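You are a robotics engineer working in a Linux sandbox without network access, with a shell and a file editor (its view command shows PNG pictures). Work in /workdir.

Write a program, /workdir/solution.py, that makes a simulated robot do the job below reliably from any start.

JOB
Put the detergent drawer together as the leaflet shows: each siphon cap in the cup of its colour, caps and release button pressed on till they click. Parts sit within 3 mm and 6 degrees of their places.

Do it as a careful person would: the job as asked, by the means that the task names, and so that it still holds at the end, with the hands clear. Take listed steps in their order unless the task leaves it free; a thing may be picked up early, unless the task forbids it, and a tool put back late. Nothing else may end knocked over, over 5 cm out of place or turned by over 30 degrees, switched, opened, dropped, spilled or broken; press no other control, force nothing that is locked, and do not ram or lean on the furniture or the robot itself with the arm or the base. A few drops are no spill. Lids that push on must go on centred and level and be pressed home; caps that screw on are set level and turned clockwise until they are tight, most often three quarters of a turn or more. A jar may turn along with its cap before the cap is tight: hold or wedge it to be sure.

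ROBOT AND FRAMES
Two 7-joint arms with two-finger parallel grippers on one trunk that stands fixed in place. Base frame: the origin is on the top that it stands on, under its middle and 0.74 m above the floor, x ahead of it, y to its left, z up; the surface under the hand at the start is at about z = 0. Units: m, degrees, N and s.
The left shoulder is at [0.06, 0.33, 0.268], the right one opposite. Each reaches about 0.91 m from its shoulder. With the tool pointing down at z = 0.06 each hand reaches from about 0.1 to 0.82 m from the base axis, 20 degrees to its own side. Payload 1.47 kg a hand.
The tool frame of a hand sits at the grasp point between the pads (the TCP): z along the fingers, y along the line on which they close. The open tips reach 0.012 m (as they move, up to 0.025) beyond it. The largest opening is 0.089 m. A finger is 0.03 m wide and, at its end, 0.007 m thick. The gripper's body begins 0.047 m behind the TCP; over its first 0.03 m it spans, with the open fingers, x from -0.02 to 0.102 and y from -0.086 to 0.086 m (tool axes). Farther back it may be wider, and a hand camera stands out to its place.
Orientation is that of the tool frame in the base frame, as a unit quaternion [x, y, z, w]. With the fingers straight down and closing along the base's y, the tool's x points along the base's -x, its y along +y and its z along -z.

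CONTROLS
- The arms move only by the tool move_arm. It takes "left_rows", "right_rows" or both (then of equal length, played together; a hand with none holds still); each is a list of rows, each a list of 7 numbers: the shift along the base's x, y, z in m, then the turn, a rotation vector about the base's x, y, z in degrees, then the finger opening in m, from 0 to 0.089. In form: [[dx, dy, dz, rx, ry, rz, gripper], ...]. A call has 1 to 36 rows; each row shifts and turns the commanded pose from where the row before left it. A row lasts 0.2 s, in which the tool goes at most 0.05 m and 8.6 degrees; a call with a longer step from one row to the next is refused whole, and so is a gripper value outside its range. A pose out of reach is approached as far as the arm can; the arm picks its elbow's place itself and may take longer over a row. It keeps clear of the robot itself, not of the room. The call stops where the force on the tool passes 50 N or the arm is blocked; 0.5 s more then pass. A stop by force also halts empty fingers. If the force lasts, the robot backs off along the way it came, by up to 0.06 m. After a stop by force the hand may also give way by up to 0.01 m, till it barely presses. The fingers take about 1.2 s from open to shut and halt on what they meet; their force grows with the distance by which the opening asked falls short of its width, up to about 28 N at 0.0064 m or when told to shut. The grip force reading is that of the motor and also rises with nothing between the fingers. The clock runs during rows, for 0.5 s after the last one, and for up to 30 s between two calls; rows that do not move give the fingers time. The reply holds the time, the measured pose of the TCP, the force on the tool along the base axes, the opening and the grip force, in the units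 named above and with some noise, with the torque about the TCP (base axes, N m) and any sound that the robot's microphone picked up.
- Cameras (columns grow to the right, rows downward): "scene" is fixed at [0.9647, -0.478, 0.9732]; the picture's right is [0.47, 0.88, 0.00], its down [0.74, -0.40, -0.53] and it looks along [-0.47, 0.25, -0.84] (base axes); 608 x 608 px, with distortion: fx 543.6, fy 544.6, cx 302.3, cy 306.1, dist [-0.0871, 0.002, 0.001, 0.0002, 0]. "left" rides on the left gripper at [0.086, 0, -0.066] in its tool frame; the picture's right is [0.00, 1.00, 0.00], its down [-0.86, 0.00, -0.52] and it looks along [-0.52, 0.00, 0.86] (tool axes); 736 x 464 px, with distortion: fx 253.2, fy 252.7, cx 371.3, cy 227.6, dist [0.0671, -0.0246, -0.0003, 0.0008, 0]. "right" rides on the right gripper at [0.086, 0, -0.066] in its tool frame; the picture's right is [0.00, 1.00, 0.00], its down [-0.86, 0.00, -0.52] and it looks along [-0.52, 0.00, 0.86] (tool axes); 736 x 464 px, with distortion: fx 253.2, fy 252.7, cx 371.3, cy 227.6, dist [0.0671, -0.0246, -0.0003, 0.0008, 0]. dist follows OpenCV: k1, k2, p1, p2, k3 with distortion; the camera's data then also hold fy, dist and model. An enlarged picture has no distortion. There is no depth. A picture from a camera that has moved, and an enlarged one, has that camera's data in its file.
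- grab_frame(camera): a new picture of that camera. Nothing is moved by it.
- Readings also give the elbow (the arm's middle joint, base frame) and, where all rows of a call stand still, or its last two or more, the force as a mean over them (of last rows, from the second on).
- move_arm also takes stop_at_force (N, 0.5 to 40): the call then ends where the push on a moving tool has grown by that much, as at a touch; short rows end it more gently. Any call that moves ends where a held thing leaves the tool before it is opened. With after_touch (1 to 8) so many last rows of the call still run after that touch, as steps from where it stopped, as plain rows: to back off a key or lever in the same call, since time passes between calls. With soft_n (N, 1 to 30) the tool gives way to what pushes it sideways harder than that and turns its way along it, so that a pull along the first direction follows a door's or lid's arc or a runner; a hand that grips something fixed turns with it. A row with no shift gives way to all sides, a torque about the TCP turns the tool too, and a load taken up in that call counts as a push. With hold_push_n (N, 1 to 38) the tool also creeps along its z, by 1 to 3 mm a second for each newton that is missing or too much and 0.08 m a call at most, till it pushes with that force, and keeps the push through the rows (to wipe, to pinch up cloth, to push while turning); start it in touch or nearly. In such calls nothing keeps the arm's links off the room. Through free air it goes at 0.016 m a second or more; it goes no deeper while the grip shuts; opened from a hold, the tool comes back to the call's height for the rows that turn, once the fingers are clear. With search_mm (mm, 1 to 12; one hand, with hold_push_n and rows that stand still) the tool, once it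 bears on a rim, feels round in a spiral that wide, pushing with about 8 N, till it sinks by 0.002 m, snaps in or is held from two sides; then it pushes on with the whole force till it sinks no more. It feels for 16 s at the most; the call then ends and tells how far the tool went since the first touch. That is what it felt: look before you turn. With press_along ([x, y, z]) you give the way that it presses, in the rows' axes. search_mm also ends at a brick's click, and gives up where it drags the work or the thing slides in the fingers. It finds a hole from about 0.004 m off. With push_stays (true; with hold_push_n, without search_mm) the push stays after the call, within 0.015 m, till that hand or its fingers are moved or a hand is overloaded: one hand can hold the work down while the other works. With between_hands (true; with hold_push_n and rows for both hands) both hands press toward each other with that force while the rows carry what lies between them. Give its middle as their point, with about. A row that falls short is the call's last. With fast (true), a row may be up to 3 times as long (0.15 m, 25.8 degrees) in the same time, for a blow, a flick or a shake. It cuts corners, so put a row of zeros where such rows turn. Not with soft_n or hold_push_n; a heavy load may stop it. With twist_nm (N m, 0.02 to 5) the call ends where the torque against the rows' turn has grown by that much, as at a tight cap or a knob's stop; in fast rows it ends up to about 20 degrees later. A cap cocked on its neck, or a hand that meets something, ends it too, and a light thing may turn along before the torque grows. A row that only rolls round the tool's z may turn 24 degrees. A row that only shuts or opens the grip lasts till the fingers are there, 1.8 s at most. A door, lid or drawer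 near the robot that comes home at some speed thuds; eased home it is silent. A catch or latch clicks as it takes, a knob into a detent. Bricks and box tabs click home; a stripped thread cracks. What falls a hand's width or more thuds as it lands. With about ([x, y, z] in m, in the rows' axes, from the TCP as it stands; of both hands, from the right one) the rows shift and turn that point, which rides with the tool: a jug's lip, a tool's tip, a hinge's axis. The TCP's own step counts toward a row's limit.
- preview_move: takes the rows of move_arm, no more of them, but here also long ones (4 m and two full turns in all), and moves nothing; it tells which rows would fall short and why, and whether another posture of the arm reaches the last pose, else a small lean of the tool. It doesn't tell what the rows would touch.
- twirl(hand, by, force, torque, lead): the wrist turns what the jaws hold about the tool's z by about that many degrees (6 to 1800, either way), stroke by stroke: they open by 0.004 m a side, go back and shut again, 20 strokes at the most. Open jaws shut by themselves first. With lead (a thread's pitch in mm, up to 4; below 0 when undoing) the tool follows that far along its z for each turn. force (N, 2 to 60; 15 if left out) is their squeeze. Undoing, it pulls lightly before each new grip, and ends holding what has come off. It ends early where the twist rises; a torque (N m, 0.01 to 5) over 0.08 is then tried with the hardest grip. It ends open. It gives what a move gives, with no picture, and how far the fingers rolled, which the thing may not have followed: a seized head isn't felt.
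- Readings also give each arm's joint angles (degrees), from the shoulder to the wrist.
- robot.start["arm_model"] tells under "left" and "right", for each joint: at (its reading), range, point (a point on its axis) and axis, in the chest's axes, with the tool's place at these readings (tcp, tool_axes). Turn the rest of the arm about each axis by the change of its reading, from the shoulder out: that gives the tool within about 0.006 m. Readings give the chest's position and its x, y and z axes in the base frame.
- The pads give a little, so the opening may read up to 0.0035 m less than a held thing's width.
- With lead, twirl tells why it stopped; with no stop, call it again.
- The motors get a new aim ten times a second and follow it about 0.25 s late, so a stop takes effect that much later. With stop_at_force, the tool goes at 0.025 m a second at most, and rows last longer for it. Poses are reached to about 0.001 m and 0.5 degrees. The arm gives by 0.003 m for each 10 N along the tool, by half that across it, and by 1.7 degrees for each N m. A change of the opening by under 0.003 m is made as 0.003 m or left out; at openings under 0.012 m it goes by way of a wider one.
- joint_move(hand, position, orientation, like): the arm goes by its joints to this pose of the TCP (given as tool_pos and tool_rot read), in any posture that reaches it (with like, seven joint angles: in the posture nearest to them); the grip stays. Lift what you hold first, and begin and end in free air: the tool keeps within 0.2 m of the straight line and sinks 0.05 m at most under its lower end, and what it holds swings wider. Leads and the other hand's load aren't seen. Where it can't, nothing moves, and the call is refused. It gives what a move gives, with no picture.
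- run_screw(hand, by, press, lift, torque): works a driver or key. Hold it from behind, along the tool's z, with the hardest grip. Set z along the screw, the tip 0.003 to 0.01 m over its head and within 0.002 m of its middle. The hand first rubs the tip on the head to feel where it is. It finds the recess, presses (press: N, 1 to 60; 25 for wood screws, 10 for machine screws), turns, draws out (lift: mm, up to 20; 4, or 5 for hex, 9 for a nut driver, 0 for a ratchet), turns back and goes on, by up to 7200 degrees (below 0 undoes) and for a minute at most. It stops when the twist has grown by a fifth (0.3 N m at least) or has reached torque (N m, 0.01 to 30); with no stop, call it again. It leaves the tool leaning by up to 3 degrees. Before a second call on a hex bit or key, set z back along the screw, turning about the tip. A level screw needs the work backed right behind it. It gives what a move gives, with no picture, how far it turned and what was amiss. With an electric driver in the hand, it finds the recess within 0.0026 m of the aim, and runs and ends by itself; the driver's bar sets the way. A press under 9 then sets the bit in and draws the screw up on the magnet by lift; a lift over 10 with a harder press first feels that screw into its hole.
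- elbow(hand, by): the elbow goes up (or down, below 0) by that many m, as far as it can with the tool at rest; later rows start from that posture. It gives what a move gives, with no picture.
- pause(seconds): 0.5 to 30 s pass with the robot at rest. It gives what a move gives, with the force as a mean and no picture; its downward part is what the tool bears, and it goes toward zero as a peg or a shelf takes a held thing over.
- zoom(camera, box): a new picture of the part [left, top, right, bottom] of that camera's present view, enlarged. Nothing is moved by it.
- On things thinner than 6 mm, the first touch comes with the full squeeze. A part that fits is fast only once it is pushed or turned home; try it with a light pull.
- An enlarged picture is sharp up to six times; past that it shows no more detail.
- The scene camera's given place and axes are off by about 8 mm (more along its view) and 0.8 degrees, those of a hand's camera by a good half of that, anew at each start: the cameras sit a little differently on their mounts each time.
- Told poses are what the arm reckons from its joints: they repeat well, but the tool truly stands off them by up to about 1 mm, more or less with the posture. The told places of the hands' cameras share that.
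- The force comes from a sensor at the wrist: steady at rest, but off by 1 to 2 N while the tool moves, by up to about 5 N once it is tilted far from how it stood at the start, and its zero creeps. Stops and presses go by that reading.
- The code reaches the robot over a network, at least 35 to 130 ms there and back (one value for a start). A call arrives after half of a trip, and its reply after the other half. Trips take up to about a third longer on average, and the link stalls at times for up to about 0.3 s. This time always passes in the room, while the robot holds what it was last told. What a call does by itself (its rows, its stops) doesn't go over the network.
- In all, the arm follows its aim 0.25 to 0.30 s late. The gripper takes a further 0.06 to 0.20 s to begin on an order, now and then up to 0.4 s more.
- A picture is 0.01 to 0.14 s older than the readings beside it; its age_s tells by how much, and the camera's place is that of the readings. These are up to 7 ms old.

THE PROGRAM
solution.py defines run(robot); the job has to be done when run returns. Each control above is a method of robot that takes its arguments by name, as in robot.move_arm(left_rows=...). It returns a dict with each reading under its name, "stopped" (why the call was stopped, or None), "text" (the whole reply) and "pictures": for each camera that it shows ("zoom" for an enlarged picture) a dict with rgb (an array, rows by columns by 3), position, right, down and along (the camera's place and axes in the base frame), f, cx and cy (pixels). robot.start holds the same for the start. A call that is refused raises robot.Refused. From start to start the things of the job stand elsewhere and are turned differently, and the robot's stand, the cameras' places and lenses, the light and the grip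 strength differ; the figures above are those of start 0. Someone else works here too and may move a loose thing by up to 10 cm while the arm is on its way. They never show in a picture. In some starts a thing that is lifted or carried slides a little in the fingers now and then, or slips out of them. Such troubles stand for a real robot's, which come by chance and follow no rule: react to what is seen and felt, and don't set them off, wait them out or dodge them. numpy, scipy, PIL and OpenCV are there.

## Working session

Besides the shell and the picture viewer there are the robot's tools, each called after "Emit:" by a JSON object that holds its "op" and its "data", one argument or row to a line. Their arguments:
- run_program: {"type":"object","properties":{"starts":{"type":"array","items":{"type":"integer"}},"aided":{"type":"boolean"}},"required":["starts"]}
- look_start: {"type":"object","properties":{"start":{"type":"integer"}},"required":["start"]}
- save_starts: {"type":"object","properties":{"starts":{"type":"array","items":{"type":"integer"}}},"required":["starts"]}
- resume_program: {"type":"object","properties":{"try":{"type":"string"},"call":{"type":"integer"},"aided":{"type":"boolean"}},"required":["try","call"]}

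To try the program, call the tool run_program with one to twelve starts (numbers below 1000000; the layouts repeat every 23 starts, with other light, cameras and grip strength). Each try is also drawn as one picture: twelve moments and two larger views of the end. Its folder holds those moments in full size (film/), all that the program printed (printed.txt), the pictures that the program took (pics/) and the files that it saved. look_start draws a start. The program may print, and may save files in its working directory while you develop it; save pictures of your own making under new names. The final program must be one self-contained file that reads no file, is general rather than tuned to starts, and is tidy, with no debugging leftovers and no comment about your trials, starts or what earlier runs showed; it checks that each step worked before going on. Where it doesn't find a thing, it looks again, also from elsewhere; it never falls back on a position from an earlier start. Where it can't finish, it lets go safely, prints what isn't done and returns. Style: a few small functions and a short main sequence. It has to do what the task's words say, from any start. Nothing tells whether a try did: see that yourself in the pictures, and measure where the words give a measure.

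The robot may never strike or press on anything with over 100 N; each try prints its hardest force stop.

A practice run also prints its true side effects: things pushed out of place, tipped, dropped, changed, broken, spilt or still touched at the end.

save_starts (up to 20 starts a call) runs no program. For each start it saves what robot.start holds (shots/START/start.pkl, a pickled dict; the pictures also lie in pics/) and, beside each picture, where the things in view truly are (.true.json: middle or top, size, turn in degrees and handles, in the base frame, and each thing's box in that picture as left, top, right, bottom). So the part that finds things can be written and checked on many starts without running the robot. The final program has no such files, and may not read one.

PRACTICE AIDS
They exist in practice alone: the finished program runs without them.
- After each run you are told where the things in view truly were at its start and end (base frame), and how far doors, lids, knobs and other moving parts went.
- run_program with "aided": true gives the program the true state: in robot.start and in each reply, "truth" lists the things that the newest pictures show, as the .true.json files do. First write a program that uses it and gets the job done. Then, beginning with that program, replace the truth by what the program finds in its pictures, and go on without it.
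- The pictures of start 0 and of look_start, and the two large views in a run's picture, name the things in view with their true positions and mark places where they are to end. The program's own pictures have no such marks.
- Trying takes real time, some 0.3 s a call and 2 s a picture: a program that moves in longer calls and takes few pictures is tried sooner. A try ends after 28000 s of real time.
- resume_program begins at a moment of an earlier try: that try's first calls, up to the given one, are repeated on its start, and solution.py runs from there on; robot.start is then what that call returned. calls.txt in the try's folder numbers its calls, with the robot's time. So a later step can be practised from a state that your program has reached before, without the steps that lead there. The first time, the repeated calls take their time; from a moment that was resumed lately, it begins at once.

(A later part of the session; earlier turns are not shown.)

```bash
cd /workdir && cat src/e_plan.py src/f_job.py
```

```text
# ---------------------------------------------------------------- planning

PLAY = 8
Grasp = namedtuple('Grasp', 'tool width cost')


def grasps_of(part):
    """The ways to hold a part: the tool's poses in the part's frame, the widths, and costs for a poor hold."""
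    found = []
    for axis, box, extra in part.handles:
        middle, half = as_boxes([box])[0]
        width, face = 2 * half[axis], np.where(np.arange(3) == axis, 0, half)
        patch = np.unique(np.array(list(itertools.product(np.linspace(-.93, .93, 14), repeat=3))) * face, axis=0)
        upright = pose(turn=[-90 * Z, 0 * Z, 90 * X][axis]) @ spins(180)[:, None] @ spins(15, Y)
        turns, depth, aside = (np.array(column) for column in zip(*itertools.product(
            upright.reshape(-1, 4, 4), range(3, 19, 2), range(-12, 13, 6))))
        tip = fingertip(width)
        tools = turns @ pose(np.c_[aside, 0 * depth, depth - tip - abs(turns[:, :3, 2]) @ face])
        local = carry(inv(tools), patch)
        area = ((abs(local[..., 0]) < 15.5) & (abs(local[..., 2] - tip + 19) < 18.5)).mean(1) * 4 * face[face > 0].prod()
        tools = pose(middle) @ tools
        free = box_gap(hand_boxes(width, min(89, width + PLAY)), tools, part.boxes) > .25
        cost = extra + 12 / np.sqrt(area + .1) + 90 / depth ** 2 + abs(aside) / 40 + norm((middle - part.middle)[:2]) / 50
        found += [Grasp(tools[k], width, cost[k]) for k in np.flatnonzero(free & (area > 9))]
    return Grasp(*map(np.array, zip(*found)))


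class Planner:
    """Weighs the ways to bring one part to its seat. All costs are infinite for what cannot be done."""

    def __init__(self, bench, part):
        self.bench, self.part, self.grasps = bench, part, grasps_of(part)
        self.twins = part.twins[::15] if len(part.twins) > 2 else part.twins
        self.arm, self.regrasp = bench.arm, 3
        self.onward = self.direct = self.stand_cost = self.next_stand = None

    def lean_cost(self, tools, boxes):
        """The cost of the tool's lean, on a bare table."""
        lean = np.degrees(np.arccos(np.clip(-tools[:, 2, 2], -1, 1)))
        return np.where((lean < 52) & (lowest(tools, boxes) > .6), (lean / 45) ** 2 + lean / 60 + (90 * tools[:, 2, 1]) ** 2 / 100, np.inf)

    def crowd_cost(self, tools, boxes):
        """The cost of coming near the other things."""
        gap = np.full(len(tools), 50.)
        for other in self.bench.others(self.part):
            local = inv(other.T) @ tools
            near = np.flatnonzero(box_gap(boxes, local, other.outer) < 12) if norm(local[:, :3, 3]).min() < 350 else []
            if len(near):
                gap[near] = np.minimum(gap[near], box_gap(boxes, local[near], other.boxes))
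        return np.where(gap > .8, 1 / np.maximum(gap, .8), np.inf)

    def overhang_cost(self, tools, which):
        """Infinite for the grasps where the part itself is in the way of the hand coming straight down."""
        def blocked(local, boxes):
            return np.where(box_gap(boxes, local, self.part.boxes) > 0, 0, np.inf)

        into_part = self.grasps.tool[which] @ inv(tools)
        return sum(self.by_width(blocked, into_part @ raised(tools, height), which) for height in (9, 20, 35))

    def place_cost(self, tools, boxes):
        cost = self.lean_cost(tools, boxes)
        live = np.isfinite(cost)
        if live.any():
            cost[live] += self.crowd_cost(tools[live], boxes)
        return cost

    def by_width(self, cost_of, tools, which):
        """A cost for the tool poses of the grasps numbered in which, each with the hand opened for that grasp."""
        cost, widths = np.empty(len(tools)), self.grasps.width[which]
        for width in np.unique(widths):
            cost[widths == width] = cost_of(tools[widths == width], hand_boxes(width, min(89, width + PLAY)))
        return cost

    def reach(self, tools, boxes, under=45):
        return self.bench.arm.reach(tools, boxes, HEADROOM + under - tools[:, 2, 3].clip(max=HEADROOM + under - 1))

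    def reach_cost(self, tools, boxes):
        """The cost of the arm's posture; nearly equal poses are worked out only once."""
        keys = np.round(tools[:, :3].reshape(len(tools), -1) / ([.1, .1, .1, 25] * 3))
        _, first, back = np.unique(keys, axis=0, return_index=True, return_inverse=True)
        return self.reach(tools[first], boxes)[1][back.ravel()]

    def release_heights(self, tools, boxes):
        """For tool poses that seat the part: how high over them the fingers have room to let go, and the cost."""
        heights = np.arange(0, self.part.drop + 1, 3)
        cost = np.array([self.place_cost(raised(tools, height), boxes) + height / 8 for height in heights])
        return heights[cost.argmin(0)], cost.min(0) + 2 * self.lean_cost(raised(tools, 50), boxes)

    def pairs(self, T, cost):
        """The tool poses of the grasps with a finite cost, for all twins of the part's pose T; and the grasps' numbers."""
        which = np.flatnonzero(np.isfinite(cost))
        return (T @ self.twins[:, None] @ self.grasps.tool[which]).reshape(-1, 4, 4), np.tile(which, len(self.twins))

    def seating_cost(self):
        """What it costs to seat the part directly with each grasp."""
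        grasps, part = self.grasps, self.part
        steep = -grasps.tool[:, 2, 2] > (.99 if part.stands[0][2, 2] > .99 else .7)
        tools, which = self.pairs(part.home(), np.where(steep, 0, np.inf))
        cost = self.by_width(lambda *args: self.release_heights(*args)[1], tools, which)
        live = np.isfinite(cost)
        if live.any():
            cost[live] += self.by_width(self.reach_cost, raised(tools[live], -3), which[live])
        direct = np.full(len(grasps.cost), np.inf)
        np.minimum.at(direct, which, cost)
        return direct

    def look_ahead(self):
        """Works out what it costs to seat the part from each grasp on, directly or by way of set-downs."""
        grasps, every = self.grasps, np.arange(len(self.grasps.cost))
        if self.bench.arm is self.arm:
            self.direct = self.seating_cost()
        ease = np.array([self.by_width(self.lean_cost, stand @ grasps.tool, every) for stand in self.part.stands])
        self.onward = self.direct
        for _ in range(4):
            self.stand_cost = (ease + grasps.cost + self.onward).min(1)
            self.onward = np.minimum(self.direct, (ease + self.stand_cost[:, None]).min(0) + self.regrasp)
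        self.next_stand = (ease + self.stand_cost[:, None]).argmin(0)

    def best_pick(self, T):
        """The best grasp on the part at pose T: its cost to the end, its number and the tool's pose."""
        tools, which = self.pairs(T, self.onward)
        cost = self.by_width(self.lean_cost, tools, which) + (self.grasps.cost + self.onward)[which]
        best = np.inf, None, None
        order = np.argsort(cost)[:np.isfinite(cost).sum()]
        for chunk in (order[k:k + 150] for k in range(0, len(order), 150)):
            if cost[chunk[0]] + 1 > best[0]:
                break
            total = cost[chunk] + self.by_width(self.crowd_cost, tools[chunk], which[chunk]) + self.overhang_cost(tools[chunk], which[chunk])
            chunk, total = chunk[np.isfinite(total)], total[np.isfinite(total)]
            if len(chunk):
                total += self.by_width(self.reach_cost, tools[chunk], which[chunk])
                if total.min() < best[0]:
                    best = total.min(), which[chunk[total.argmin()]], tools[chunk[total.argmin()]]
        return best

    def shun(self, number, cost):
        """Makes a grasp that has failed, and those turned like it, dearer."""
        turns = self.grasps.tool[:, :3, :3]
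        self.grasps.cost[(turns * turns[number]).sum((1, 2)) > 2.99] += cost

    def best_seating(self):
        """For the part as it is held: the posture over the seat and the height at which to let go, or None."""
        arm, part = self.bench.arm, self.part
        tools = part.home() @ self.twins @ inv(arm.grip)
        boxes = hand_boxes(arm.width, arm.width + PLAY)
        heights, cost = self.release_heights(tools, boxes)
        postures, reach_cost = arm.reach(raised(tools, heights), arm.boxes())
        best = (cost + reach_cost).argmin()
        return (postures[best], heights[best]) if np.isfinite(cost + reach_cost)[best] else None

    def best_press(self):
        """The pose of the shut hand that bears on the seated part from above, and the posture over it; or None."""
        part, boxes = self.part, hand_boxes(0, 0)
        tops = (part.boxes[:, 0] + part.boxes[:, 1] * np.array([Z, Z + .7 * Y, Z - .7 * Y])[:1 if part.clicks else 3, None]).reshape(-1, 3)
        local = (pose(tops + fingertip(0) * Z)[:, None] @ spins(30) @ DOWN).reshape(-1, 4, 4)
        tools = part.twin(part.home(), part.T) @ local
        cost = self.crowd_cost(tools, boxes) + norm(local[:, :2, 3] - part.middle[:2]) / 20 - local[:, 2, 3] / 20
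        live = np.flatnonzero(np.isfinite(cost) & (box_gap(boxes, raised(local, 2), part.boxes) > 1.5))
        postures, reach_cost = self.reach(tools[live], boxes) if len(live) else (None, [np.inf])
        best = (cost[live] + reach_cost).argmin() if len(live) else 0
        return (tools[live[best]], postures[best]) if np.isfinite(reach_cost[best]) else None

    def free_spots(self):
        """A few roomy places on the table that lie well within the arm's reach."""
        bench = self.bench
        spots = np.array(list(itertools.product(range(0, 800, 25), range(-800, 800, 25), [0])), float)
        spots = spots[bench.inside(spots) > self.part.radius + 100]
        solids = [(other.T, other.outer) for other in bench.others(self.part)] + bench.arm.room
        room = np.min([ball_gap(carry(inv(T), spots[:, None] + 15 * Z), 0, boxes) for T, boxes in solids], 0)
        room = np.minimum(room, norm(spots) - 100)
        score = np.minimum(room, self.part.radius + 80) - np.maximum(0, abs(norm(spots - bench.arm.base) - 400) - 80) / 2
        score -= norm(spots - self.part.centre()) / 25
        for _ in range(8):
            best = score.argmax()
            yield spots[best]
            score[norm(spots - spots[best]) < 60] = -np.inf

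    def best_set_down(self, number):
        """For the part as it is held: the posture over a place from which it can be taken well, and its pose there."""
        arm, part, index = self.bench.arm, self.part, self.next_stand[number]
        stand = part.stands[index]
        stand = pose(-part.centre(stand) * [1, 1, 0]) @ stand
        self.regrasp += 2
        self.look_ahead()
        best, good = (np.inf, None, None), self.stand_cost[index] + 3
        for rank, spot in enumerate(self.free_spots()):
            poses = pose(spot) @ spins(30) @ stand
            tools = poses @ inv(arm.grip)
            boxes = np.vstack([hand_boxes(arm.width, min(89, arm.width + PLAY)), arm.boxes()[-1:]])
            postures, cost = arm.reach(tools, boxes)
            cost += 5 * self.crowd_cost(tools, boxes + [0 * Z, [4, 4, 0]]) + rank / 5
            for k in np.argsort(cost)[:np.isfinite(cost).sum()]:
                total = cost[k] + min(self.best_pick(poses[k])[0], 99)
                if total < best[0]:
                    best = total, postures[k], poses[k]
                good += .15
                if best[0] < good:
                    return best[1:]
        if best[1] is None:
            raise Setback(f'no place to put the {part.name} down')
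        return best[1:]


# ---------------------------------------------------------------- handling

TOUCH = 5
IN_PLACE = 2.5


def approach(bench, planner):
    """Brings the hand over the part and makes sure of the part's pose. Returns the grasp's number and the tool's pose."""
    arm, part = bench.arm, planner.part
    for _ in range(6):
        planner.look_ahead()
        cost, number, tool = planner.best_pick(part.T)
        if np.isinf(cost):
            break
        width, planned = planner.grasps.width[number], part.T
        postures, cost = planner.reach(tool[None], hand_boxes(width, min(89, width + PLAY)))
        if np.isfinite(cost[0]):
            if arm.clearance(postures, arm.boxes())[0] < 5:
                arm.open_to(width + PLAY)
            arm.travel(postures[0])
            stayed = bench.look(part)
            if part.apart(planned, part.T) > 4:
                continue
            if not stayed:
                arm.travel(postures[0])
            tool = part.twin(part.T, planned) @ inv(planned) @ tool
            if arm.can_dip(tool):
                return number, tool
            arm.bar(postures[0])
        planner.shun(number, 3)
    raise OutOfReach('no way to take it')


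def pick_up(bench, planner):
    """Takes the part and lifts it. Returns the grasp's number."""
    arm, part = bench.arm, planner.part
    number, tool = approach(bench, planner)
    width, grip = planner.grasps.width[number], inv(planner.grasps.tool[number])
    part.T = before = tool @ grip
    planner.shun(number, .2)
    fingers = carry(tool, corners(hand_boxes(width, min(89, width + PLAY))[:2]))
    clear = carry(part.T, corners(part.outer))[:, 2].max() - fingers[:, 2].min() + 8
    arm.opening = min(89, width + PLAY)
    arm.move(raised(tool, clear), 50)
    if not bench.track(part, [2 * UNMOVED, ON_TABLE * .6]) or part.apart(before, part.T) > 4:
        part.known = False
        planner.shun(number, .5)
        raise Setback('it is not where it was')
    tool = part.twin(part.T, before) @ inv(grip)
    if norm(difference(arm.T, tool)[0][:2]) > 1.2 or abs(arm.width - arm.opening) > 1.5:
        arm.move(raised(tool, clear))
    part.known, part.astray = False, True
    if not arm.move(tool, 20, stop_at_force=TOUCH) and norm(difference(arm.T, tool)[0]) > 2:
        raise Setback('the hand met something on its way down')
    arm.open_to(0)
    if not -4 < arm.width - width < 2.5 or arm.width < .6:
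        raise Setback('the fingers missed it')
    arm.load, arm.grip, arm.held = part, grip, arm.width
    part.known, part.astray = True, False
    arm.rise()
    bench.track_load()
    return number


def let_go(arm):
    """Opens the fingers a little and draws them straight up."""
    arm.load = None
    if arm.width < 80:
        arm.open_to(arm.width + PLAY)
    arm.withdraw()


def set_down(bench, planner, number):
    """Puts the held part on a free place, so that it can be taken anew."""
    arm, part = bench.arm, planner.part
    posture, target = planner.best_set_down(number)
    arm.travel(posture)
    for height in (12, 3):
        part.known = bench.track_load()
        height = height if part.known else 40
        arm.move(raised(part.twin(target, part.T) @ inv(arm.grip), height), 80)
    arm.move(raised(arm.T, -3 - height), 4 + height / 4, stop_at_force=2)
    part.T = part.twin(target, part.T)
    let_go(arm)


def line_up(bench, part, offset):
    """Holds the part at an offset from its seat, by sight of both."""
    arm = bench.arm
    for _ in range(4):
        bench.track_drawer()
        view = bench.view_of(part, *[part.host] * (part.host is not bench.drawer))
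        if part.host is not bench.drawer:
            bench.track(part.host, [SNUG], view)
        if not bench.track_load(view):
            return False
        target = pose(offset) @ part.twin(part.home(), part.T)
        off = part.apart(part.T, target)
        if off > .5:
            arm.move(target @ inv(arm.grip), 80)
        if off < 3:
            return True


def lower(arm, depth):
    """Lowers the held part by feel, and wiggles it where it catches. Tells whether it went down by depth."""
    goal = arm.T[2, 3] - depth
    for size in (1, 1.5, 2, None):
        arm.move(raised(arm.T, goal - arm.T[2, 3]), 6, stop_at_force=2.5)
        if arm.T[2, 3] < goal + 2.5 or not size:
            return arm.T[2, 3] < goal + 4
        arm.wiggle(size, 2.5)
        arm.move(raised(arm.T, 1.5))


def insert(bench, part, posture, height):
    """Lowers the held part into its seat and lets go there. Tells whether it went in."""
    arm, height = bench.arm, max(height, 6 * part.clicks)
    arm.travel(posture)
    for aside in (0 * Y, Y, -Y):
        if not line_up(bench, part, bench.drawer.T[:3, :3] @ aside + (part.entry + 4) * Z):
            break
        above = arm.T[2, 3]
        down = lower(arm, part.entry + 4 - height)
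        bench.track_load()
        if down and over_seat(part):
            let_go(arm)
            return True
        arm.move(raised(arm.T, above - arm.T[2, 3]), 40)
    return False


def over_seat(part):
    """Whether the part stands about straight in the mouth of its seat, or deeper."""
    home = part.twin(part.home(), part.T)
    shift = part.centre() - part.centre(home)
    return norm(shift[:2]) < 4 and shift[2] < part.entry and norm(difference(home, part.T)[1]) < 7


def press(arm, part, tool, posture):
    """Presses the part home with the shut fingertips. Tells whether it clicked, or was felt at the right height."""
    above = max(0, part.T[2, 3] - part.home()[2, 3]) + 6
    arm.open_to(0)
    arm.travel(posture)
    arm.move(raised(tool, above), 40)
    for force in (25, 40, None) if part.clicks else (10,):
        arm.move(raised(arm.T, tool[2, 3] - 20 - arm.T[2, 3]), 8, **{'stop_at_force': force} if force else {})
        if arm.clicked:
            break
    home = arm.clicked or abs(arm.T[2, 3] - tool[2, 3]) < 2
    arm.withdraw()
    return home


def look_at_seat(bench, part):
    """Measures the drawer and a part that should be in its seat. Tells whether the part was seen."""
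    bench.track_drawer()
    tries = [(part.twin(part.home(), part.T), SNUG), (part.T, LOOSE), (part.T, ASKEW)]
    found = best_fit(bench.view_of(part, margin=12), part, tries, bench.others(part))
    if found.quality > SEEN:
        part.seen_at(found.T)
    return found.quality > SEEN


def settle(bench, planner):
    """Makes sure that a part over its seat is home: by sight, and by pressing if it has to click or is in doubt."""
    part = planner.part
    seen = look_at_seat(bench, part)
    if not seen or part.clicks or part.apart(part.T, part.home()) > IN_PLACE:
        pressing = over_seat(part) and planner.best_press()
        if not (pressing and press(bench.arm, part, *pressing)):
            part.known, part.astray = seen and not pressing, True
            return False
        part.T = part.twin(part.home(), part.T)
    bench.drawer.riders.append(part)
    return True


def fetch(bench, planner):
    """Has the other arm move the part to where the working arm can take it."""
    try:
        bench.change_arms()
        if (bench.arm.mount == np.eye(4)).all():
            bench.calibrate()
        set_down(bench, planner, pick_up(bench, planner))
    finally:
        put_away(bench.arm)
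        bench.change_arms()


def fit_part(bench, part):
    """Works on one part till it is seen in its seat."""
    arm, planner, number = bench.arm, Planner(bench, part), None
    for _ in range(16):
        try:
            bench.find([bench.drawer] if part.astray or arm.load else [bench.drawer, part])
            if not (part.known or arm.load):
                bench.find_stray(part)
            if not arm.load and over_seat(part) and settle(bench, planner):
                return
            if not arm.load:
                try:
                    number = pick_up(bench, planner)
                except OutOfReach:
                    fetch(bench, planner)
                    continue
            direct = planner.direct[number] < planner.onward[number] + .5
            seating = direct and planner.best_seating()
            if not (seating and insert(bench, part, *seating)):
                planner.shun(number, 2 * direct)
                set_down(bench, planner, number)
        except (Setback, bench.robot.Refused) as setback:
            print(f'{part.name}: {setback}')
            recover(arm)
    raise Setback(f'the {part.name} could not be fitted')


def recover(arm):
    """Gets the hand clear after a setback."""
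    with contextlib.suppress(Setback):
        if arm.load:
            return arm.rise()
    with contextlib.suppress(Setback):
        if not arm.load:
            let_go(arm)


def put_away(arm):
    """Lowers whatever the hand still holds till it rests on something, and lets go."""
    with contextlib.suppress(Setback):
        if arm.load:
            arm.move(raised(arm.T, -arm.T[2, 3]), 12, stop_at_force=3)
            arm.load.known, arm.load = False, None
    recover(arm)


def run(robot):
    bench = Bench(robot)
    try:
        bench.take_stock()
        for part in bench.parts:
            fit_part(bench, part)
    except (Setback, robot.Refused) as setback:
        print(f'{setback}; not done:', ', '.join(part.name for part in bench.parts if part not in bench.drawer.riders))
    put_away(bench.arm)
```

```bash
cd /workdir && cat src/b_robot.py src/tail.py
```

```text
# ---------------------------------------------------------------- the robot's shape

JOINT_OFFSETS = np.array([[0, 0, 0], [0, 0, 0], [0, 0, 293], [52.5, 0, 0], [-77.5, 0, 342.5], [0, 0, 0], [-76, 0, 97]])
JOINT_LOW = np.array([-172, -113, -172, 0, -172, -92, -172])
JOINT_HIGH = np.array([172, 115, 172, 177, 172, 175, 172])
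SEEDS = [[swing, -10, -swing, 60, 0, 70, 0] for swing in (0, -35, 35, -70, 70)] + \
        [[s * swing, -30, -s * swing, 140, s * (190 - swing), -65, 0] for swing in (45, 75) for s in (-1, 1)]
FLANGE = pose(150 * Z, 180 * Z)
CAMERA = pose([86.3, 0, -65.9], -31.13 * Y) @ pose(turn=90 * Z)
DOWN = pose(turn=180 * Y)
HEADROOM = 90
# The right arm stretched upward, from its shoulder: link, radius and the points along the link's middle.
LINKS = [(0, 63, [(0, 0, -300)]), (0, 47, [(0, 0, -268), (0, 0, -120)]), (1, 47, [(0, 0, -100), (0, -15, 0)]),
         (2, 45, [(0, 20, 0), (0, 70, 0), (0, 70, 105), (0, 0, 110), (0, 0, 190)]), (3, 45, [(0, 0, 190), (52, 15, 293)]),
         (4, 43, [(52, 0, 293), (52, -60, 293), (-15, -45, 370), (-25, 0, 390), (-25, 0, 480)]),
         (5, 38, [(-25, 0, 480), (-25, -65, 570), (-25, -65, 635)]),
         (6, 40, [(-25, -40, 635), (-25, 0, 635), (-101, 0, 635), (-101, 0, 720)]), (6, 38, [(-55, 0, 660)])]
MAST = [(50, [(0, 0, 0), (0, 0, 40)]), (30, [(-85, 0, 80), (60, 0, 85)]), (26, [(0, 0, 90), (-230, 0, 900)])]
HAND = as_boxes([(-20, 30, -52, 52, -155, -47), (-38, 38, -38, 38, -190, -135), (-57, -20, -20, 20, -120, -82),
                 (30, 92, -15, 15, -112, -66), (92, 109, -15, 15, -100, -82)])


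def beads(radius, path):
    """Balls along a path, as rows of (x, y, z, radius)."""
    path = np.array(path, float)
    points = [np.linspace(a, b, int(norm(b - a) // 45) + 1, endpoint=False) for a, b in zip(path, path[1:])]
    return [[*point, radius] for point in np.vstack([*points, path[-1]])]


MAST_BALLS = np.array([ball for radius, path in MAST for ball in beads(radius, path)])


def fingertip(opening):
    """How far the fingers reach beyond the tool's point."""
    return np.sqrt(55 ** 2 - (opening / 2 - 8.5) ** 2) - 29.7


def hand_boxes(least, most):
    """The room that the hand takes up, in the tool's frame, while it opens from least to most."""
    near, far = least / 2, most / 2
    tip = fingertip(np.clip(17, least, most))
    finger = [(16, near + .6, far + 7, tip - 42, tip), (8, near + 1, far + 14, tip - 42, tip - 8),
              (13, near + 1, far + 24, tip - 60, tip - 34), (13, near + 10, far + 38, tip - 75, tip - 48),
              (13, near + 20, far + 50, tip - 85, tip - 58)]
    return np.vstack([as_boxes([(-x, x, s * a, s * b, low, high) for x, a, b, low, high in finger for s in (-1, 1)]), HAND])


class Skeleton:
    """The kinematics of one arm; all methods take many postures at once."""

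    def __init__(self, side):
        mirror = -1 if side == 'left' else 1
        self.base = np.array([60, -330 * mirror, 0])
        self.signs = np.array([mirror, 1, mirror, 1, mirror, 1, mirror])
        rows = np.array([[link, *ball] for link, radius, path in LINKS for ball in beads(radius, path)])
        self.link, self.radii = rows[:, 0].astype(int), rows[:, 4]
        self.middles = (rows[:, 1:4] - np.cumsum([0 * Z, *JOINT_OFFSETS], 0)[self.link]) * [1, mirror, 1]

    def frames(self, q):
        """The frames of the shoulder, the seven links and the tool."""
        q = np.radians(np.atleast_2d(q)) * self.signs
        cos, sin = np.cos(q)[..., None], np.sin(q)[..., None]
        F = np.empty((len(q), 9, 4, 4))
        F[:, 0] = np.eye(4)
        F[:, 0, :3, 3] = self.base + 268 * Z
        for k in range(7):
            A, B = F[:, k], F[:, k + 1]
            i, j = (2, 0) if k % 2 else (0, 1)
            B[:] = A
            B[:, :3, 3] += A[:, :3, :3] @ JOINT_OFFSETS[k]
            B[..., i], B[..., j] = A[..., i] * cos[:, k] + A[..., j] * sin[:, k], A[..., j] * cos[:, k] - A[..., i] * sin[:, k]
        F[:, 8] = F[:, 7] @ FLANGE
        return F

    def balls(self, F):
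        return carry(F[:, self.link], self.middles[:, None])[:, :, 0]

    def solve(self, T, q, rounds):
        """Postures near q for the tool poses T, and whether they get there within the joints' ranges."""
        for _ in range(rounds):
            F = self.frames(q)
            axes = np.stack([F[:, k + 1, :3, 2 - k % 2] for k in range(7)], 1) * self.signs[:, None]
            J = np.concatenate([np.cross(axes, F[:, 8:, :3, 3] - F[:, 1:8, :3, 3]), 300 * axes], 2)
            shift, turn = difference(F[:, 8], T)
            error = np.c_[shift, 300 * np.radians(turn)]
            step = np.degrees(J @ np.linalg.solve(J.swapaxes(1, 2) @ J + 100 * np.eye(6), error[..., None]))[..., 0]
            q = q + step / np.maximum(1, abs(step).max(1, keepdims=True) / 30)
            q[:, :6] = np.clip(q[:, :6], JOINT_LOW[:6], JOINT_HIGH[:6])
        return q, norm(error) < 3

    def postures(self, T, now):
        """Several postures, with the elbow swung and the wrist turned over, for each tool pose."""
        out = T[:, :3, 3] - self.base
        bearing = np.degrees(np.arctan2(out[:, 1], out[:, 0])) * self.signs[0]
        q = np.array([now, *SEEDS]) + np.zeros((len(T), 1, 1))
        q[:, 1:, 0] += bearing[:, None]
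        q, T = q.reshape(-1, 7), np.repeat(T, q.shape[1], 0)
        R = self.frames(q)[:, 8, :3, :3].swapaxes(1, 2) @ T[:, :3, :3]
        q[:, 6] += np.degrees(np.arctan2(R[:, 1, 0] - R[:, 0, 1], R[:, 0, 0] + R[:, 1, 1])) * self.signs[6]
        q, reached = self.solve(T, q, 14)
        q[:, 6] = (q[:, 6] + 180) % 360 - 180
        return q, reached


class Arm(Skeleton):
    """One arm of the robot. T is its tool's pose; load is the part in its fingers, and grip that part's pose there."""

    def __init__(self, robot, side):
        super().__init__(side)
        self.robot, self.side = robot, side
        self.bias, self.mount, self.cast = np.zeros(3), np.eye(4), np.zeros(2)
        self.opening, self.load, self.grip, self.held = 89, None, None, 0
        self.other, self.room, self.barred = None, [], []
        lens = robot.start['pictures'][side]
        self.lens = lens['f'], np.array([lens['cx'], lens['cy']]), np.array(lens['rgb'].shape[1::-1])
        self.read(robot.start)

    def read(self, reply):
        self.told = 1000 * np.array(reply[f'{self.side}_tool_pos'])
        self.T = pose(self.told + self.bias, np.degrees(Rotation.from_quat(reply[f'{self.side}_tool_rot']).as_rotvec()))
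        self.q = np.array(reply[f'{self.side}_joint angles'])
        self.width = 1000 * reply[f'{self.side}_gripper_width']
        text = reply.get('text', '')
        self.stopped = reply.get('stopped') or ('out of reach' if 'out of reach' in text else None)
        self.clicked = 'click' in text or 'snap' in text
        if self.load:
            self.load.T = self.T @ self.grip
            if self.width < self.held / 2:
                self.load.known, self.load.astray, self.load = False, True, None
                raise Setback('it has slipped out of the fingers')

    def rows(self, shift, turn, count):
        return {f'{self.side}_rows': [[*map(float, shift / count / 1000), *map(float, turn / count), float(self.opening) / 1000]] * count}

    def move(self, target, speed=150, **options):
        """Moves the tool straight to a pose, at a speed in mm a second. Tells whether it went without a stop."""
        shift, turn = difference(self.T, target)
        count = int(max(norm(shift) / speed * 5, norm(turn) / 7)) + 1
        calls = (count + 35) // 36
        for _ in range(calls):
            self.read(self.robot.move_arm(**self.rows(shift / calls, turn / calls, -(-count // calls)), **options))
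            if self.stopped:
                break
        return not self.stopped

    def can_dip(self, target):
        """Whether the robot itself agrees to a straight move to a pose and back."""
        shift, turn = difference(self.T, target)
        (key, there), = self.rows(shift, turn, 10).items()
        return 'fall short' not in self.robot.preview_move(**{key: there + self.rows(-shift, -turn, 10)[key]})['text']

    def wiggle(self, size, push):
        """Bears down lightly while the tool circles sideways and rocks about the vertical."""
        phase = np.arange(13) * np.pi / 3
        swell = size * np.minimum(1, 3 * np.sin(phase / 4))
        path = swell[:, None] * np.c_[np.cos(phase), np.sin(phase), np.zeros((13, 3)), .5 * np.sin(1.5 * phase)]
        rows = [[*step[:3] / 1000, *step[3:], self.opening / 1000] for step in np.diff(path, axis=0)]
        self.read(self.robot.move_arm(**{f'{self.side}_rows': np.array(rows).tolist()}, hold_push_n=push, press_along=[0, 0, -1]))

    def open_to(self, opening):
        self.opening = min(89, opening)
        self.move(self.T)

    def boxes(self):
        """The room that the hand and its load take up."""
        hand = hand_boxes(self.width, self.width)
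        return np.vstack([hand, bounds(carry(self.grip, corners(self.load.outer)))]) if self.load else hand

    def solids(self, margin):
        """The arm as convex solids, to be left out of pictures."""
        ball = 1.2 * unit(np.vstack([CORNERS, np.eye(3), -np.eye(3)]))
        hand = hand_boxes(self.width, self.width) + [0 * Z, [margin] * 3]
        return [middle + (radius + 6) * ball for *middle, radius in [*self.own_balls(), *MAST_BALLS]] + \
               [carry(self.T, corners(box[None])) for box in hand]

    def own_balls(self):
        return np.c_[self.balls(self.frames(self.q))[0], self.radii]

    def fixed_balls(self):
        """The mast, and the other arm with a berth round its moving links."""
        hand = np.c_[carry(self.other.T, np.array([[0, 0, -30], [40, 0, -100]])), [120, 105]]
        return np.vstack([MAST_BALLS, self.other.own_balls() + np.outer(self.link > 1, [0, 0, 0, 28]), hand])

    def clearance(self, q, boxes):
        """By how much the arm and the hand's boxes keep more than their safe distance from all but the loose things."""
        F, fixed = self.frames(q), self.fixed_balls()
        tool, balls, radii, link = F[:, 8], self.balls(F), self.radii, self.link
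        moving = balls[:, link > 1], radii[link > 1]

        def between(these, their_radii, those, those_radii):
            squares = (these ** 2).sum(-1)[..., None] + (those ** 2).sum(-1)[..., None, :] - 2 * these @ those.swapaxes(-1, -2)
            return (np.sqrt(abs(squares)) - their_radii[:, None] - those_radii).min((1, 2))

        near_hand = np.concatenate([balls[:, link < 4], np.broadcast_to(fixed[:, :3], (len(F), len(fixed), 3))], 1)
        gaps = [between(*moving, fixed[:, :3], fixed[:, 3]) - 22,
                between(balls[:, link > 4], radii[link > 4], balls[:, link < 3], radii[link < 3]) - 8,
                ball_gap(carry(inv(tool), near_hand), np.r_[radii[link < 4], fixed[:, 3]], boxes) - 16,
                (moving[0][..., 2] - moving[1]).min(1) - 70]
        for T, solid in self.room:
            gaps += [ball_gap(carry(inv(T), moving[0]), moving[1], solid) - 20, box_gap(boxes, inv(T) @ tool, solid) - 6]
        self.gaps = np.array(gaps)  # DEV
        return np.min(gaps, 0)

    def reach(self, T, boxes, rise=0):
        """For each tool pose the best posture, at least rise above it, from which the tool can come straight down; and its cost."""
        rise = np.maximum(rise, HEADROOM - lowest(T, boxes))
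        tops, reached = self.postures(raised(T, rise), self.q)
        each = len(tops) // len(T)
        way = abs(tops - self.q)
        cost = np.where(reached, way.max(1) / 250 + (way[:, 4] / 130) ** 2 + (tops[:, 2] / 120) ** 2 + 6 * (tops[:, 5] < 0), np.inf)
        cost += self.barred_cost(tops)
        q = tops.copy()
        for share in (1, .66, .33, 0) if rise.any() else (1,):
            live = np.flatnonzero(np.isfinite(cost))
            if len(live):
                q[live], reached = self.solve(raised(T, rise * share)[live // each], q[live], 1 if share == 1 else 3)
                slack = np.minimum(q[live] - JOINT_LOW, JOINT_HIGH - q[live]).min(1)
                slack = np.minimum(slack, abs(q[live, 5]) - 10)
                gap = self.clearance(q[live], boxes)
                strain = .4 * np.exp(-abs(slack) / 6) + .5 * np.exp(-abs(gap) / 15) + (abs(q - tops)[live].max(1) / 70) ** 2
                cost[live] += np.where(reached & (slack > 2) & (gap > 0), strain, np.inf)
        best = cost.reshape(-1, each).argmin(1) + each * np.arange(len(T))
        return tops[best], cost[best]

    def shortfall(self, starts, ends, steps):
        """By how much each straight way through the joints comes too near to something, or too low or high."""
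        boxes = self.boxes()
        shares = np.linspace(0, 1, steps + 1)[1:, None, None]
        q = (starts + shares * (ends - starts)).reshape(-1, 7)
        height = lowest(self.frames(q)[:, 8], boxes)
        least = min(0, self.clearance(self.q, boxes)[0]) - 2
        gaps = [self.clearance(q, boxes) - least, height - HEADROOM + 15, 600 - height]
        return -np.min(gaps, 0).reshape(steps, -1).min(0, initial=0)

    def route(self, goal):
        """Postures that lead to the goal round all obstacles, or none."""
        def legs(rows):
            vias = np.clip(rows.reshape(-1, 2, 7), JOINT_LOW + 5, JOINT_HIGH - 5)
            ways = np.concatenate([np.tile(self.q, (len(vias), 1, 1)), vias, np.tile(goal, (len(vias), 1, 1))], 1)
            return ways[:, :-1].reshape(-1, 7), ways[:, 1:].reshape(-1, 7)

        def score(rows, stage):
            starts, ends = legs(rows)
            return -(norm(ends - starts) + 10 * self.shortfall(starts, ends, 4 + 2 * stage)).reshape(-1, 3).sum(1)

        if not self.shortfall(self.q, goal[None], 40)[0]:
            return [goal]
        for spread in (10, 20, 30, 45):
            first = np.linspace(self.q, goal, 4)[1:3].ravel() + chance.normal(size=(200, 14)) * spread * chance.uniform(.2, 1.5, (200, 1))
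            starts, ends = legs(anneal(score, first, [np.eye(14) * spread * k for k in (.7, .5, .35, .25, .15)], 80))
            if self.shortfall(starts, ends, 30).max() < 3:
                skips = self.shortfall(starts[:2], ends[1:], 40)
                return list(np.delete(ends, skips.argmin(), 0) if skips.min() == 0 else ends)
        return []

    def stride(self, goal):
        """Goes some way straight through the joints toward a posture. Tells whether it is there, and whether the robot balked at it.

        Strides are kept short for the joints that twist the arm, as the robot may take another posture after a long one.
        """
        longest, balked = 1 / np.ceil(abs(goal - self.q)[[2, 4, 5]].max() / 50 + .01), False
        for share in longest / 2 ** np.arange(4):
            way = np.linspace(self.q, self.q + share * (goal - self.q), 9)
            tools = self.frames(way)[:, 8]
            places = tools[:, :3, 3]
            if norm(places - np.linspace(places[0], places[-1], 9)).max() < 130 and places[:, 2].min() > places[[0, -1], 2].min() - 30:
                try:
                    self.read(self.robot.joint_move(hand=self.side, position=((places[-1] - self.bias) / 1000).tolist(), like=way[-1].tolist(),
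                                                    orientation=Rotation.from_matrix(tools[-1, :3, :3]).as_quat().tolist()))
                    break
                except self.robot.Refused:
                    balked |= share == 1
        else:
            self.move(tools[-1])
        if self.stopped:
            raise Setback(self.stopped)
        strayed = abs(self.q - way[-1]).max() > 25
        return share == 1 and not (strayed and self.clearance(self.q, self.boxes())[0] < 0), balked or strayed

    def follow(self, goal):
        """Goes straight through the joints to a posture. Tells whether it got there."""
        balks = 0
        for _ in range(12):
            there, balked = (True, False) if abs(goal - self.q).max() < 1.5 else self.stride(goal)
            balks += balked
            if there or balks > 2 or self.shortfall(self.q, goal[None], 20)[0] > 7:
                break
        return there

    def bar(self, posture):
        """Shuns a posture from now on."""
        self.barred.append(self.balls(self.frames(posture)))

    def barred_cost(self, q):
        return sum(6 * (norm(self.balls(self.frames(q)) - balls).max(1) < 80) for balls in self.barred)

    def rise(self):
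        """Lifts the hand and its load over all loose things: straight up, or else slanting away from the arm's foot."""
        for slant in (0, 15, 30, 50):
            height = HEADROOM - lowest(self.T, self.boxes())
            away = slant * unit((self.T[:3, 3] - self.base) * [1, 1, 0])
            if height < 4 or self.move(pose(away) @ raised(self.T, height), 70):
                return
            if self.stopped != 'out of reach':
                break
        raise Setback(self.stopped)

    def spread_fingers(self):
        """Opens the empty fingers out of the camera's way, if they have the room."""
        if not self.load and self.width < 80 and self.clearance(self.q, hand_boxes(89, 89))[0] > -3:
            self.open_to(89)

    def withdraw(self):
        self.rise()
        self.spread_fingers()

    def travel(self, goal):
        """Goes to a posture. One to which there is no way is shunned from then on."""
        self.rise()
        for _ in range(2):
            way = self.route(goal)
            if way and all(self.follow(posture) for posture in way):
                return time.sleep(.3)
        self.bar(goal)
        raise NoWay('no way there')

    def travel_to_best(self, postures, cost):
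        """Goes to the cheapest of the postures to which there is a way."""
        for _ in range(3 if np.isfinite(cost.min()) else 0):
            with contextlib.suppress(NoWay):
                return self.travel(postures[cost.argmin()])
            cost = cost + self.barred_cost(postures)
        raise NoWay('no way there')


# ================================================================ DEV
import pickle, sys, os, traceback, re
np.set_printoptions(precision=1, suppress=True, linewidth=220)
_LOG = open('log.txt', 'w'); _S = dict(call=0, clock=0, pic=0, truth={}, views={}, fits=[], bench=None)
_T0 = time.time()
def log(*a): _print(f"[{_S['call']:4d} {_S['clock']:5.0f} {time.time() - _T0:4.0f}]", *a, file=_LOG, flush=True)
_print = print
def print(*a):
    log('PRINT', *a); _S['n'] = _S.get('n', 0) + 1
    if _S['n'] < 9 or 'not done' in str(a[0]): _print(f"[{_S['call']}]", *[str(x)[:70] for x in a])
_NAMES = {'detergent drawer':'drawer','drawer divider':'divider','liquid flap':'flap','softener cup':'blue cup','bleach cup':'green cup','cup cover':'cover','drawer front':'front','blue siphon cap':'blue cap','green siphon cap':'green cap','release button':'button','leaflet':'leaflet','slotted block':'block'}
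class _Proxy:
    def __init__(s, r): s.r, s.start, s.Refused = r, r.start, r.Refused
    def __getattr__(s, name):
        def call(**k):
            _S['call'] += 1
            try: out = getattr(s.r, name)(**k)
            except s.Refused as e:
                log(name, 'REFUSED', e, np.round(k.get('like', 0))); raise
            _S['clock'] = out.get('clock', _S['clock'])
            if name in ('zoom', 'grab_frame'):
                _S['pic'] += 1
                _S['truth'] = {}
                tr = out.get('truth') or []
                for t in (tr.get('things', []) if isinstance(tr, dict) else tr): _S['truth'][_NAMES.get(t['name'], t['name'])] = t
                log(' zoom', k['camera'], 'pic', _S['pic'], np.round(k['box']).astype(int))
            elif name == 'preview_move':
                if 'every row' not in out['text']: log(' preview', out['text'][-170:])
            else:
                h = k.get('hand') or ('left' if 'left_rows' in k else 'right')
                what = ''
                if name == 'move_arm':
                    rows = np.array(k[h + '_rows']); what = f"n{len(rows)} d{rows[:, :3].sum(0) * 1000} r{rows[:, 3:6].sum(0)} o{rows[-1, 6] * 1000:.1f} " + ' '.join(f'{a}={b}' for a, b in k.items() if 'rows' not in a)
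                else: what = f"dq{abs(np.array(out[h + '_joint angles']) - k['like']).max():.1f} q{np.round(out[h + '_joint angles']).astype(int)}" + (f" LIKE{np.round(k['like'])}" if abs(np.array(out[h + '_joint angles']) - k['like']).max() > 10 else '') if 'like' in k else str(k)
                extra = [l for l in out['text'].split('\n') if l.strip() and 'joints allow' not in l and not re.match(r'\s*(clock|left_|right_|chest)', l)]
                log(' ' + name, h[0], what, '-> p', np.array(out[h + '_tool_pos']) * 1000, 'F', np.array(out[h + '_wrist_force']), f"w{out[h + '_gripper_width'] * 1000:.1f} g{out[h + '_grip_force']}", ' / '.join(extra)[:330])
            return out
        return call
_vinit = View.__init__
def _v(s, picture, *a):
    _vinit(s, picture, *a); s.n = _S['pic']; s.call = _S['call']; s.truth = _S['truth']
View.__init__ = _v
_fit = fit
def _keep(view):
    if view.n not in _S['views']: _S['views'][view.n] = dict(T=view.T, told=view.told, f=view.focal, mid=view.middle, cast=view.cast, clear=np.packbits(view.clear), size=view.size, call=view.call, truth=view.truth)
def fit(views, thing, T, spread, others=(), axes=np.eye(3)):
    out = _fit(views, thing, T, spread, others, axes)
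    for view in views:
        _keep(view)
        _S['fits'].append(dict(pic=view.n, name=thing.name, T0=T, spread=spread, axes=axes, others={o.name: o.T for o in others}, own=thing.T, riders=[r.name for r in thing.riders], out=tuple(out), rec=_S.get('rec')))
    if not _S.get('rec'): _say('fit', view, thing, out, T)
    return out
_une = unearth
def unearth(views, part, spot, others):
    _S['rec'] = True; t0 = time.process_time(); [_keep(v) for v in views]
    dig = dict(pics=[v.n for v in views], name=part.name, spot=spot, others={o.name: o.T for o in others}, riders=[r.name for r in _S['drawer'].riders]); _S.setdefault('digs', []).append(dig)
    try: out = _une(views, part, spot, others)
    finally: _S['rec'] = False
    dig['out'] = tuple(out)
    _say(f'UNEARTH {[v.n for v in views]} cpu{time.process_time() - t0:.0f}', next((v for v in views if part.name in v.truth), views[0]), part, out)
    return out
_DROPS = eval(open('/workdir/tmp/drops.txt').read()) if os.path.exists('/workdir/tmp/drops.txt') else None
def _maybe_drop(arm, phase):
    if not _DROPS or not arm.load: return
    if 'plan' not in _S:
        rng = _S['rng'] = np.random.default_rng(int(os.getcwd().split('start')[-1]) + _DROPS['seed'])
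        _S['plan'] = {n: rng.choice(_DROPS['phases']) for n in _DROPS['parts'] if rng.random() < _DROPS['p']}; log('PLAN', _S['plan'])
    if _S['plan'].get(arm.load.name) not in phase: return
    what = _S['plan'].pop(arm.load.name); log('DROP', arm.load.name, what)
    if what in ('aside', 'way'): arm.move(pose(_S['rng'].normal(size=3) * [20, 20, 0] + 10 * Z) @ arm.T)
    load, arm.load = arm.load, None; keep = arm.opening; arm.open_to(arm.width + 8); arm.load = load; arm.open_to(keep)
    log('DROP did not fall')
_lu = line_up
def line_up(bench, part, height):
    _maybe_drop(bench.arm, ('over', 'aside')); out = _lu(bench, part, height); _maybe_drop(bench.arm, ('mouth',)); return out
_pu = pick_up
def pick_up(bench, planner):
    out = _pu(bench, planner); g = planner.grasps; log('  grasp w', g.width[out], 'cost', g.cost[out].round(1), 'onward', planner.onward[out].round(1), 'lean', np.degrees(np.arccos(min(1, -bench.arm.T[2, 2]))).round()); _maybe_drop(bench.arm, ('lift', 'way')); return out
def _say(tag, view, thing, out, T=None):
    t = view.truth.get(thing.name); s = ''
    if T is not None: d = difference(T, out.T); s += f' d{thing.centre(out.T) - thing.centre(T)} r{d[1]}'
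    if t: s += f" ERR{thing.centre(out.T) - 1000 * np.array(t['centre'])} yaw{t['yaw']} tilt{t['tilt']}"
    log(f'   {tag} {thing.name} q{out.quality:.2f} e{out.evidence:.0f} c{thing.centre(out.T)} yaw{np.degrees(np.arctan2(out.T[1, 0], out.T[0, 0])):.1f} z{np.round(out.T[:3, 2], 2).tolist()}' + s)
_rec = recognise
def recognise(views, thing, *a):
    _S['rec'] = True; view = views[-1]
    try: out = _rec(views, thing, *a)
    finally: _S['rec'] = False
    if out: _say('rec', view, thing, out[0]); log('      rivals', [(round(float(f.evidence)), round(float(thing.apart(f.T, out[0].T)))) for f in out[1:6] if np.isfinite(f.evidence)])
    else: log('   rec', thing.name, 'nothing')
    return out
def _wrap(owner, name):
    f = owner[name] if isinstance(owner, dict) else getattr(owner, name)
    def g(*a, **k):
        log(name.upper(), *[x.name if isinstance(x, Thing) else [t.name for t in x] if isinstance(x, list) and x and isinstance(x[0], Thing) else np.round(x, 1) for x in a if isinstance(x, (Thing, int, float)) or isinstance(x, np.ndarray) and x.size <= 3 or isinstance(x, list) and x and isinstance(x[0], Thing)])
        if name == 'fit_part':
            b = a[0]; _S['drawer'] = b.drawer; r = b.robot; ov = b.overview; b.robot = b.arm.robot = b.idle.robot = None; b.overview = []
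            pickle.dump(dict(bench=_state(b), part=a[1].name), open(f"state_{_S['call']}.pkl", 'wb')); b.robot = b.arm.robot = b.idle.robot = r; b.overview = ov
        out = f(*a, **k)
        if name == 'calibrate': log('  mount', *[np.round(v, 2).tolist() for v in difference(np.eye(4), a[0].arm.mount)], a[0].drawer.T[:3, 3])
        if name in ('look_at_seat', 'press', 'insert'): log('  ->', out, *([round(a[1].apart(a[1].T, a[1].home()), 1), carry(inv(a[1].home()), a[1].centre())[0] - a[1].middle] if name != 'press' else []))
        if name == 'fence': log('  ->', a[0].leaflet[:3, 3], np.degrees(np.arctan2(a[0].leaflet[1, 0], a[0].leaflet[0, 0])))
        return out
    owner.__setitem__(name, g) if isinstance(owner, dict) else setattr(owner, name, g)
def _state(b):
    simple = lambda o: {k: v for k, v in vars(o).items() if k in ('T', 'known', 'astray', 'bias', 'mount', 'cast', 'opening', 'room', 'lens', 'leaflet', 'table', 'spread', 'scene_box')}
    return dict(side=b.arm.side, bench=simple(b), arm=simple(b.arm), idle=simple(b.idle), things={t.name: (simple(t), [r.name for r in t.riders]) for t in b.things})
for _n in ('survey', 'park', 'calibrate', 'identify', 'look_round', 'look', 'face', 'fence', 'measure_leaflet', 'rummage'):
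    if hasattr(Bench, _n): _wrap(Bench, _n)
for _n in ('approach', 'pick_up', 'set_down', 'line_up', 'insert', 'lower', 'press', 'look_at_seat', 'fit_part', 'recover', 'fetch'):
    if _n in globals(): _wrap(globals(), _n)
_run = run
def run(robot):
    try:
        if os.path.exists('/workdir/tmp/resume.py'): exec(open('/workdir/tmp/resume.py').read(), globals()); _resume(_Proxy(robot))
        else: _run(_Proxy(robot))
    except Exception: log(traceback.format_exc()); _print(traceback.format_exc()[-600:])
    finally: pickle.dump(dict(views=_S['views'], fits=_S['fits'], digs=_S.get('digs', [])), open('fits.pkl', 'wb')); _print('clock', _S['clock'], 'calls', _S['call'], 'pics', _S['pic'], 'cpu', round(time.process_time()), 'wall', round(time.time() - _T0))
```

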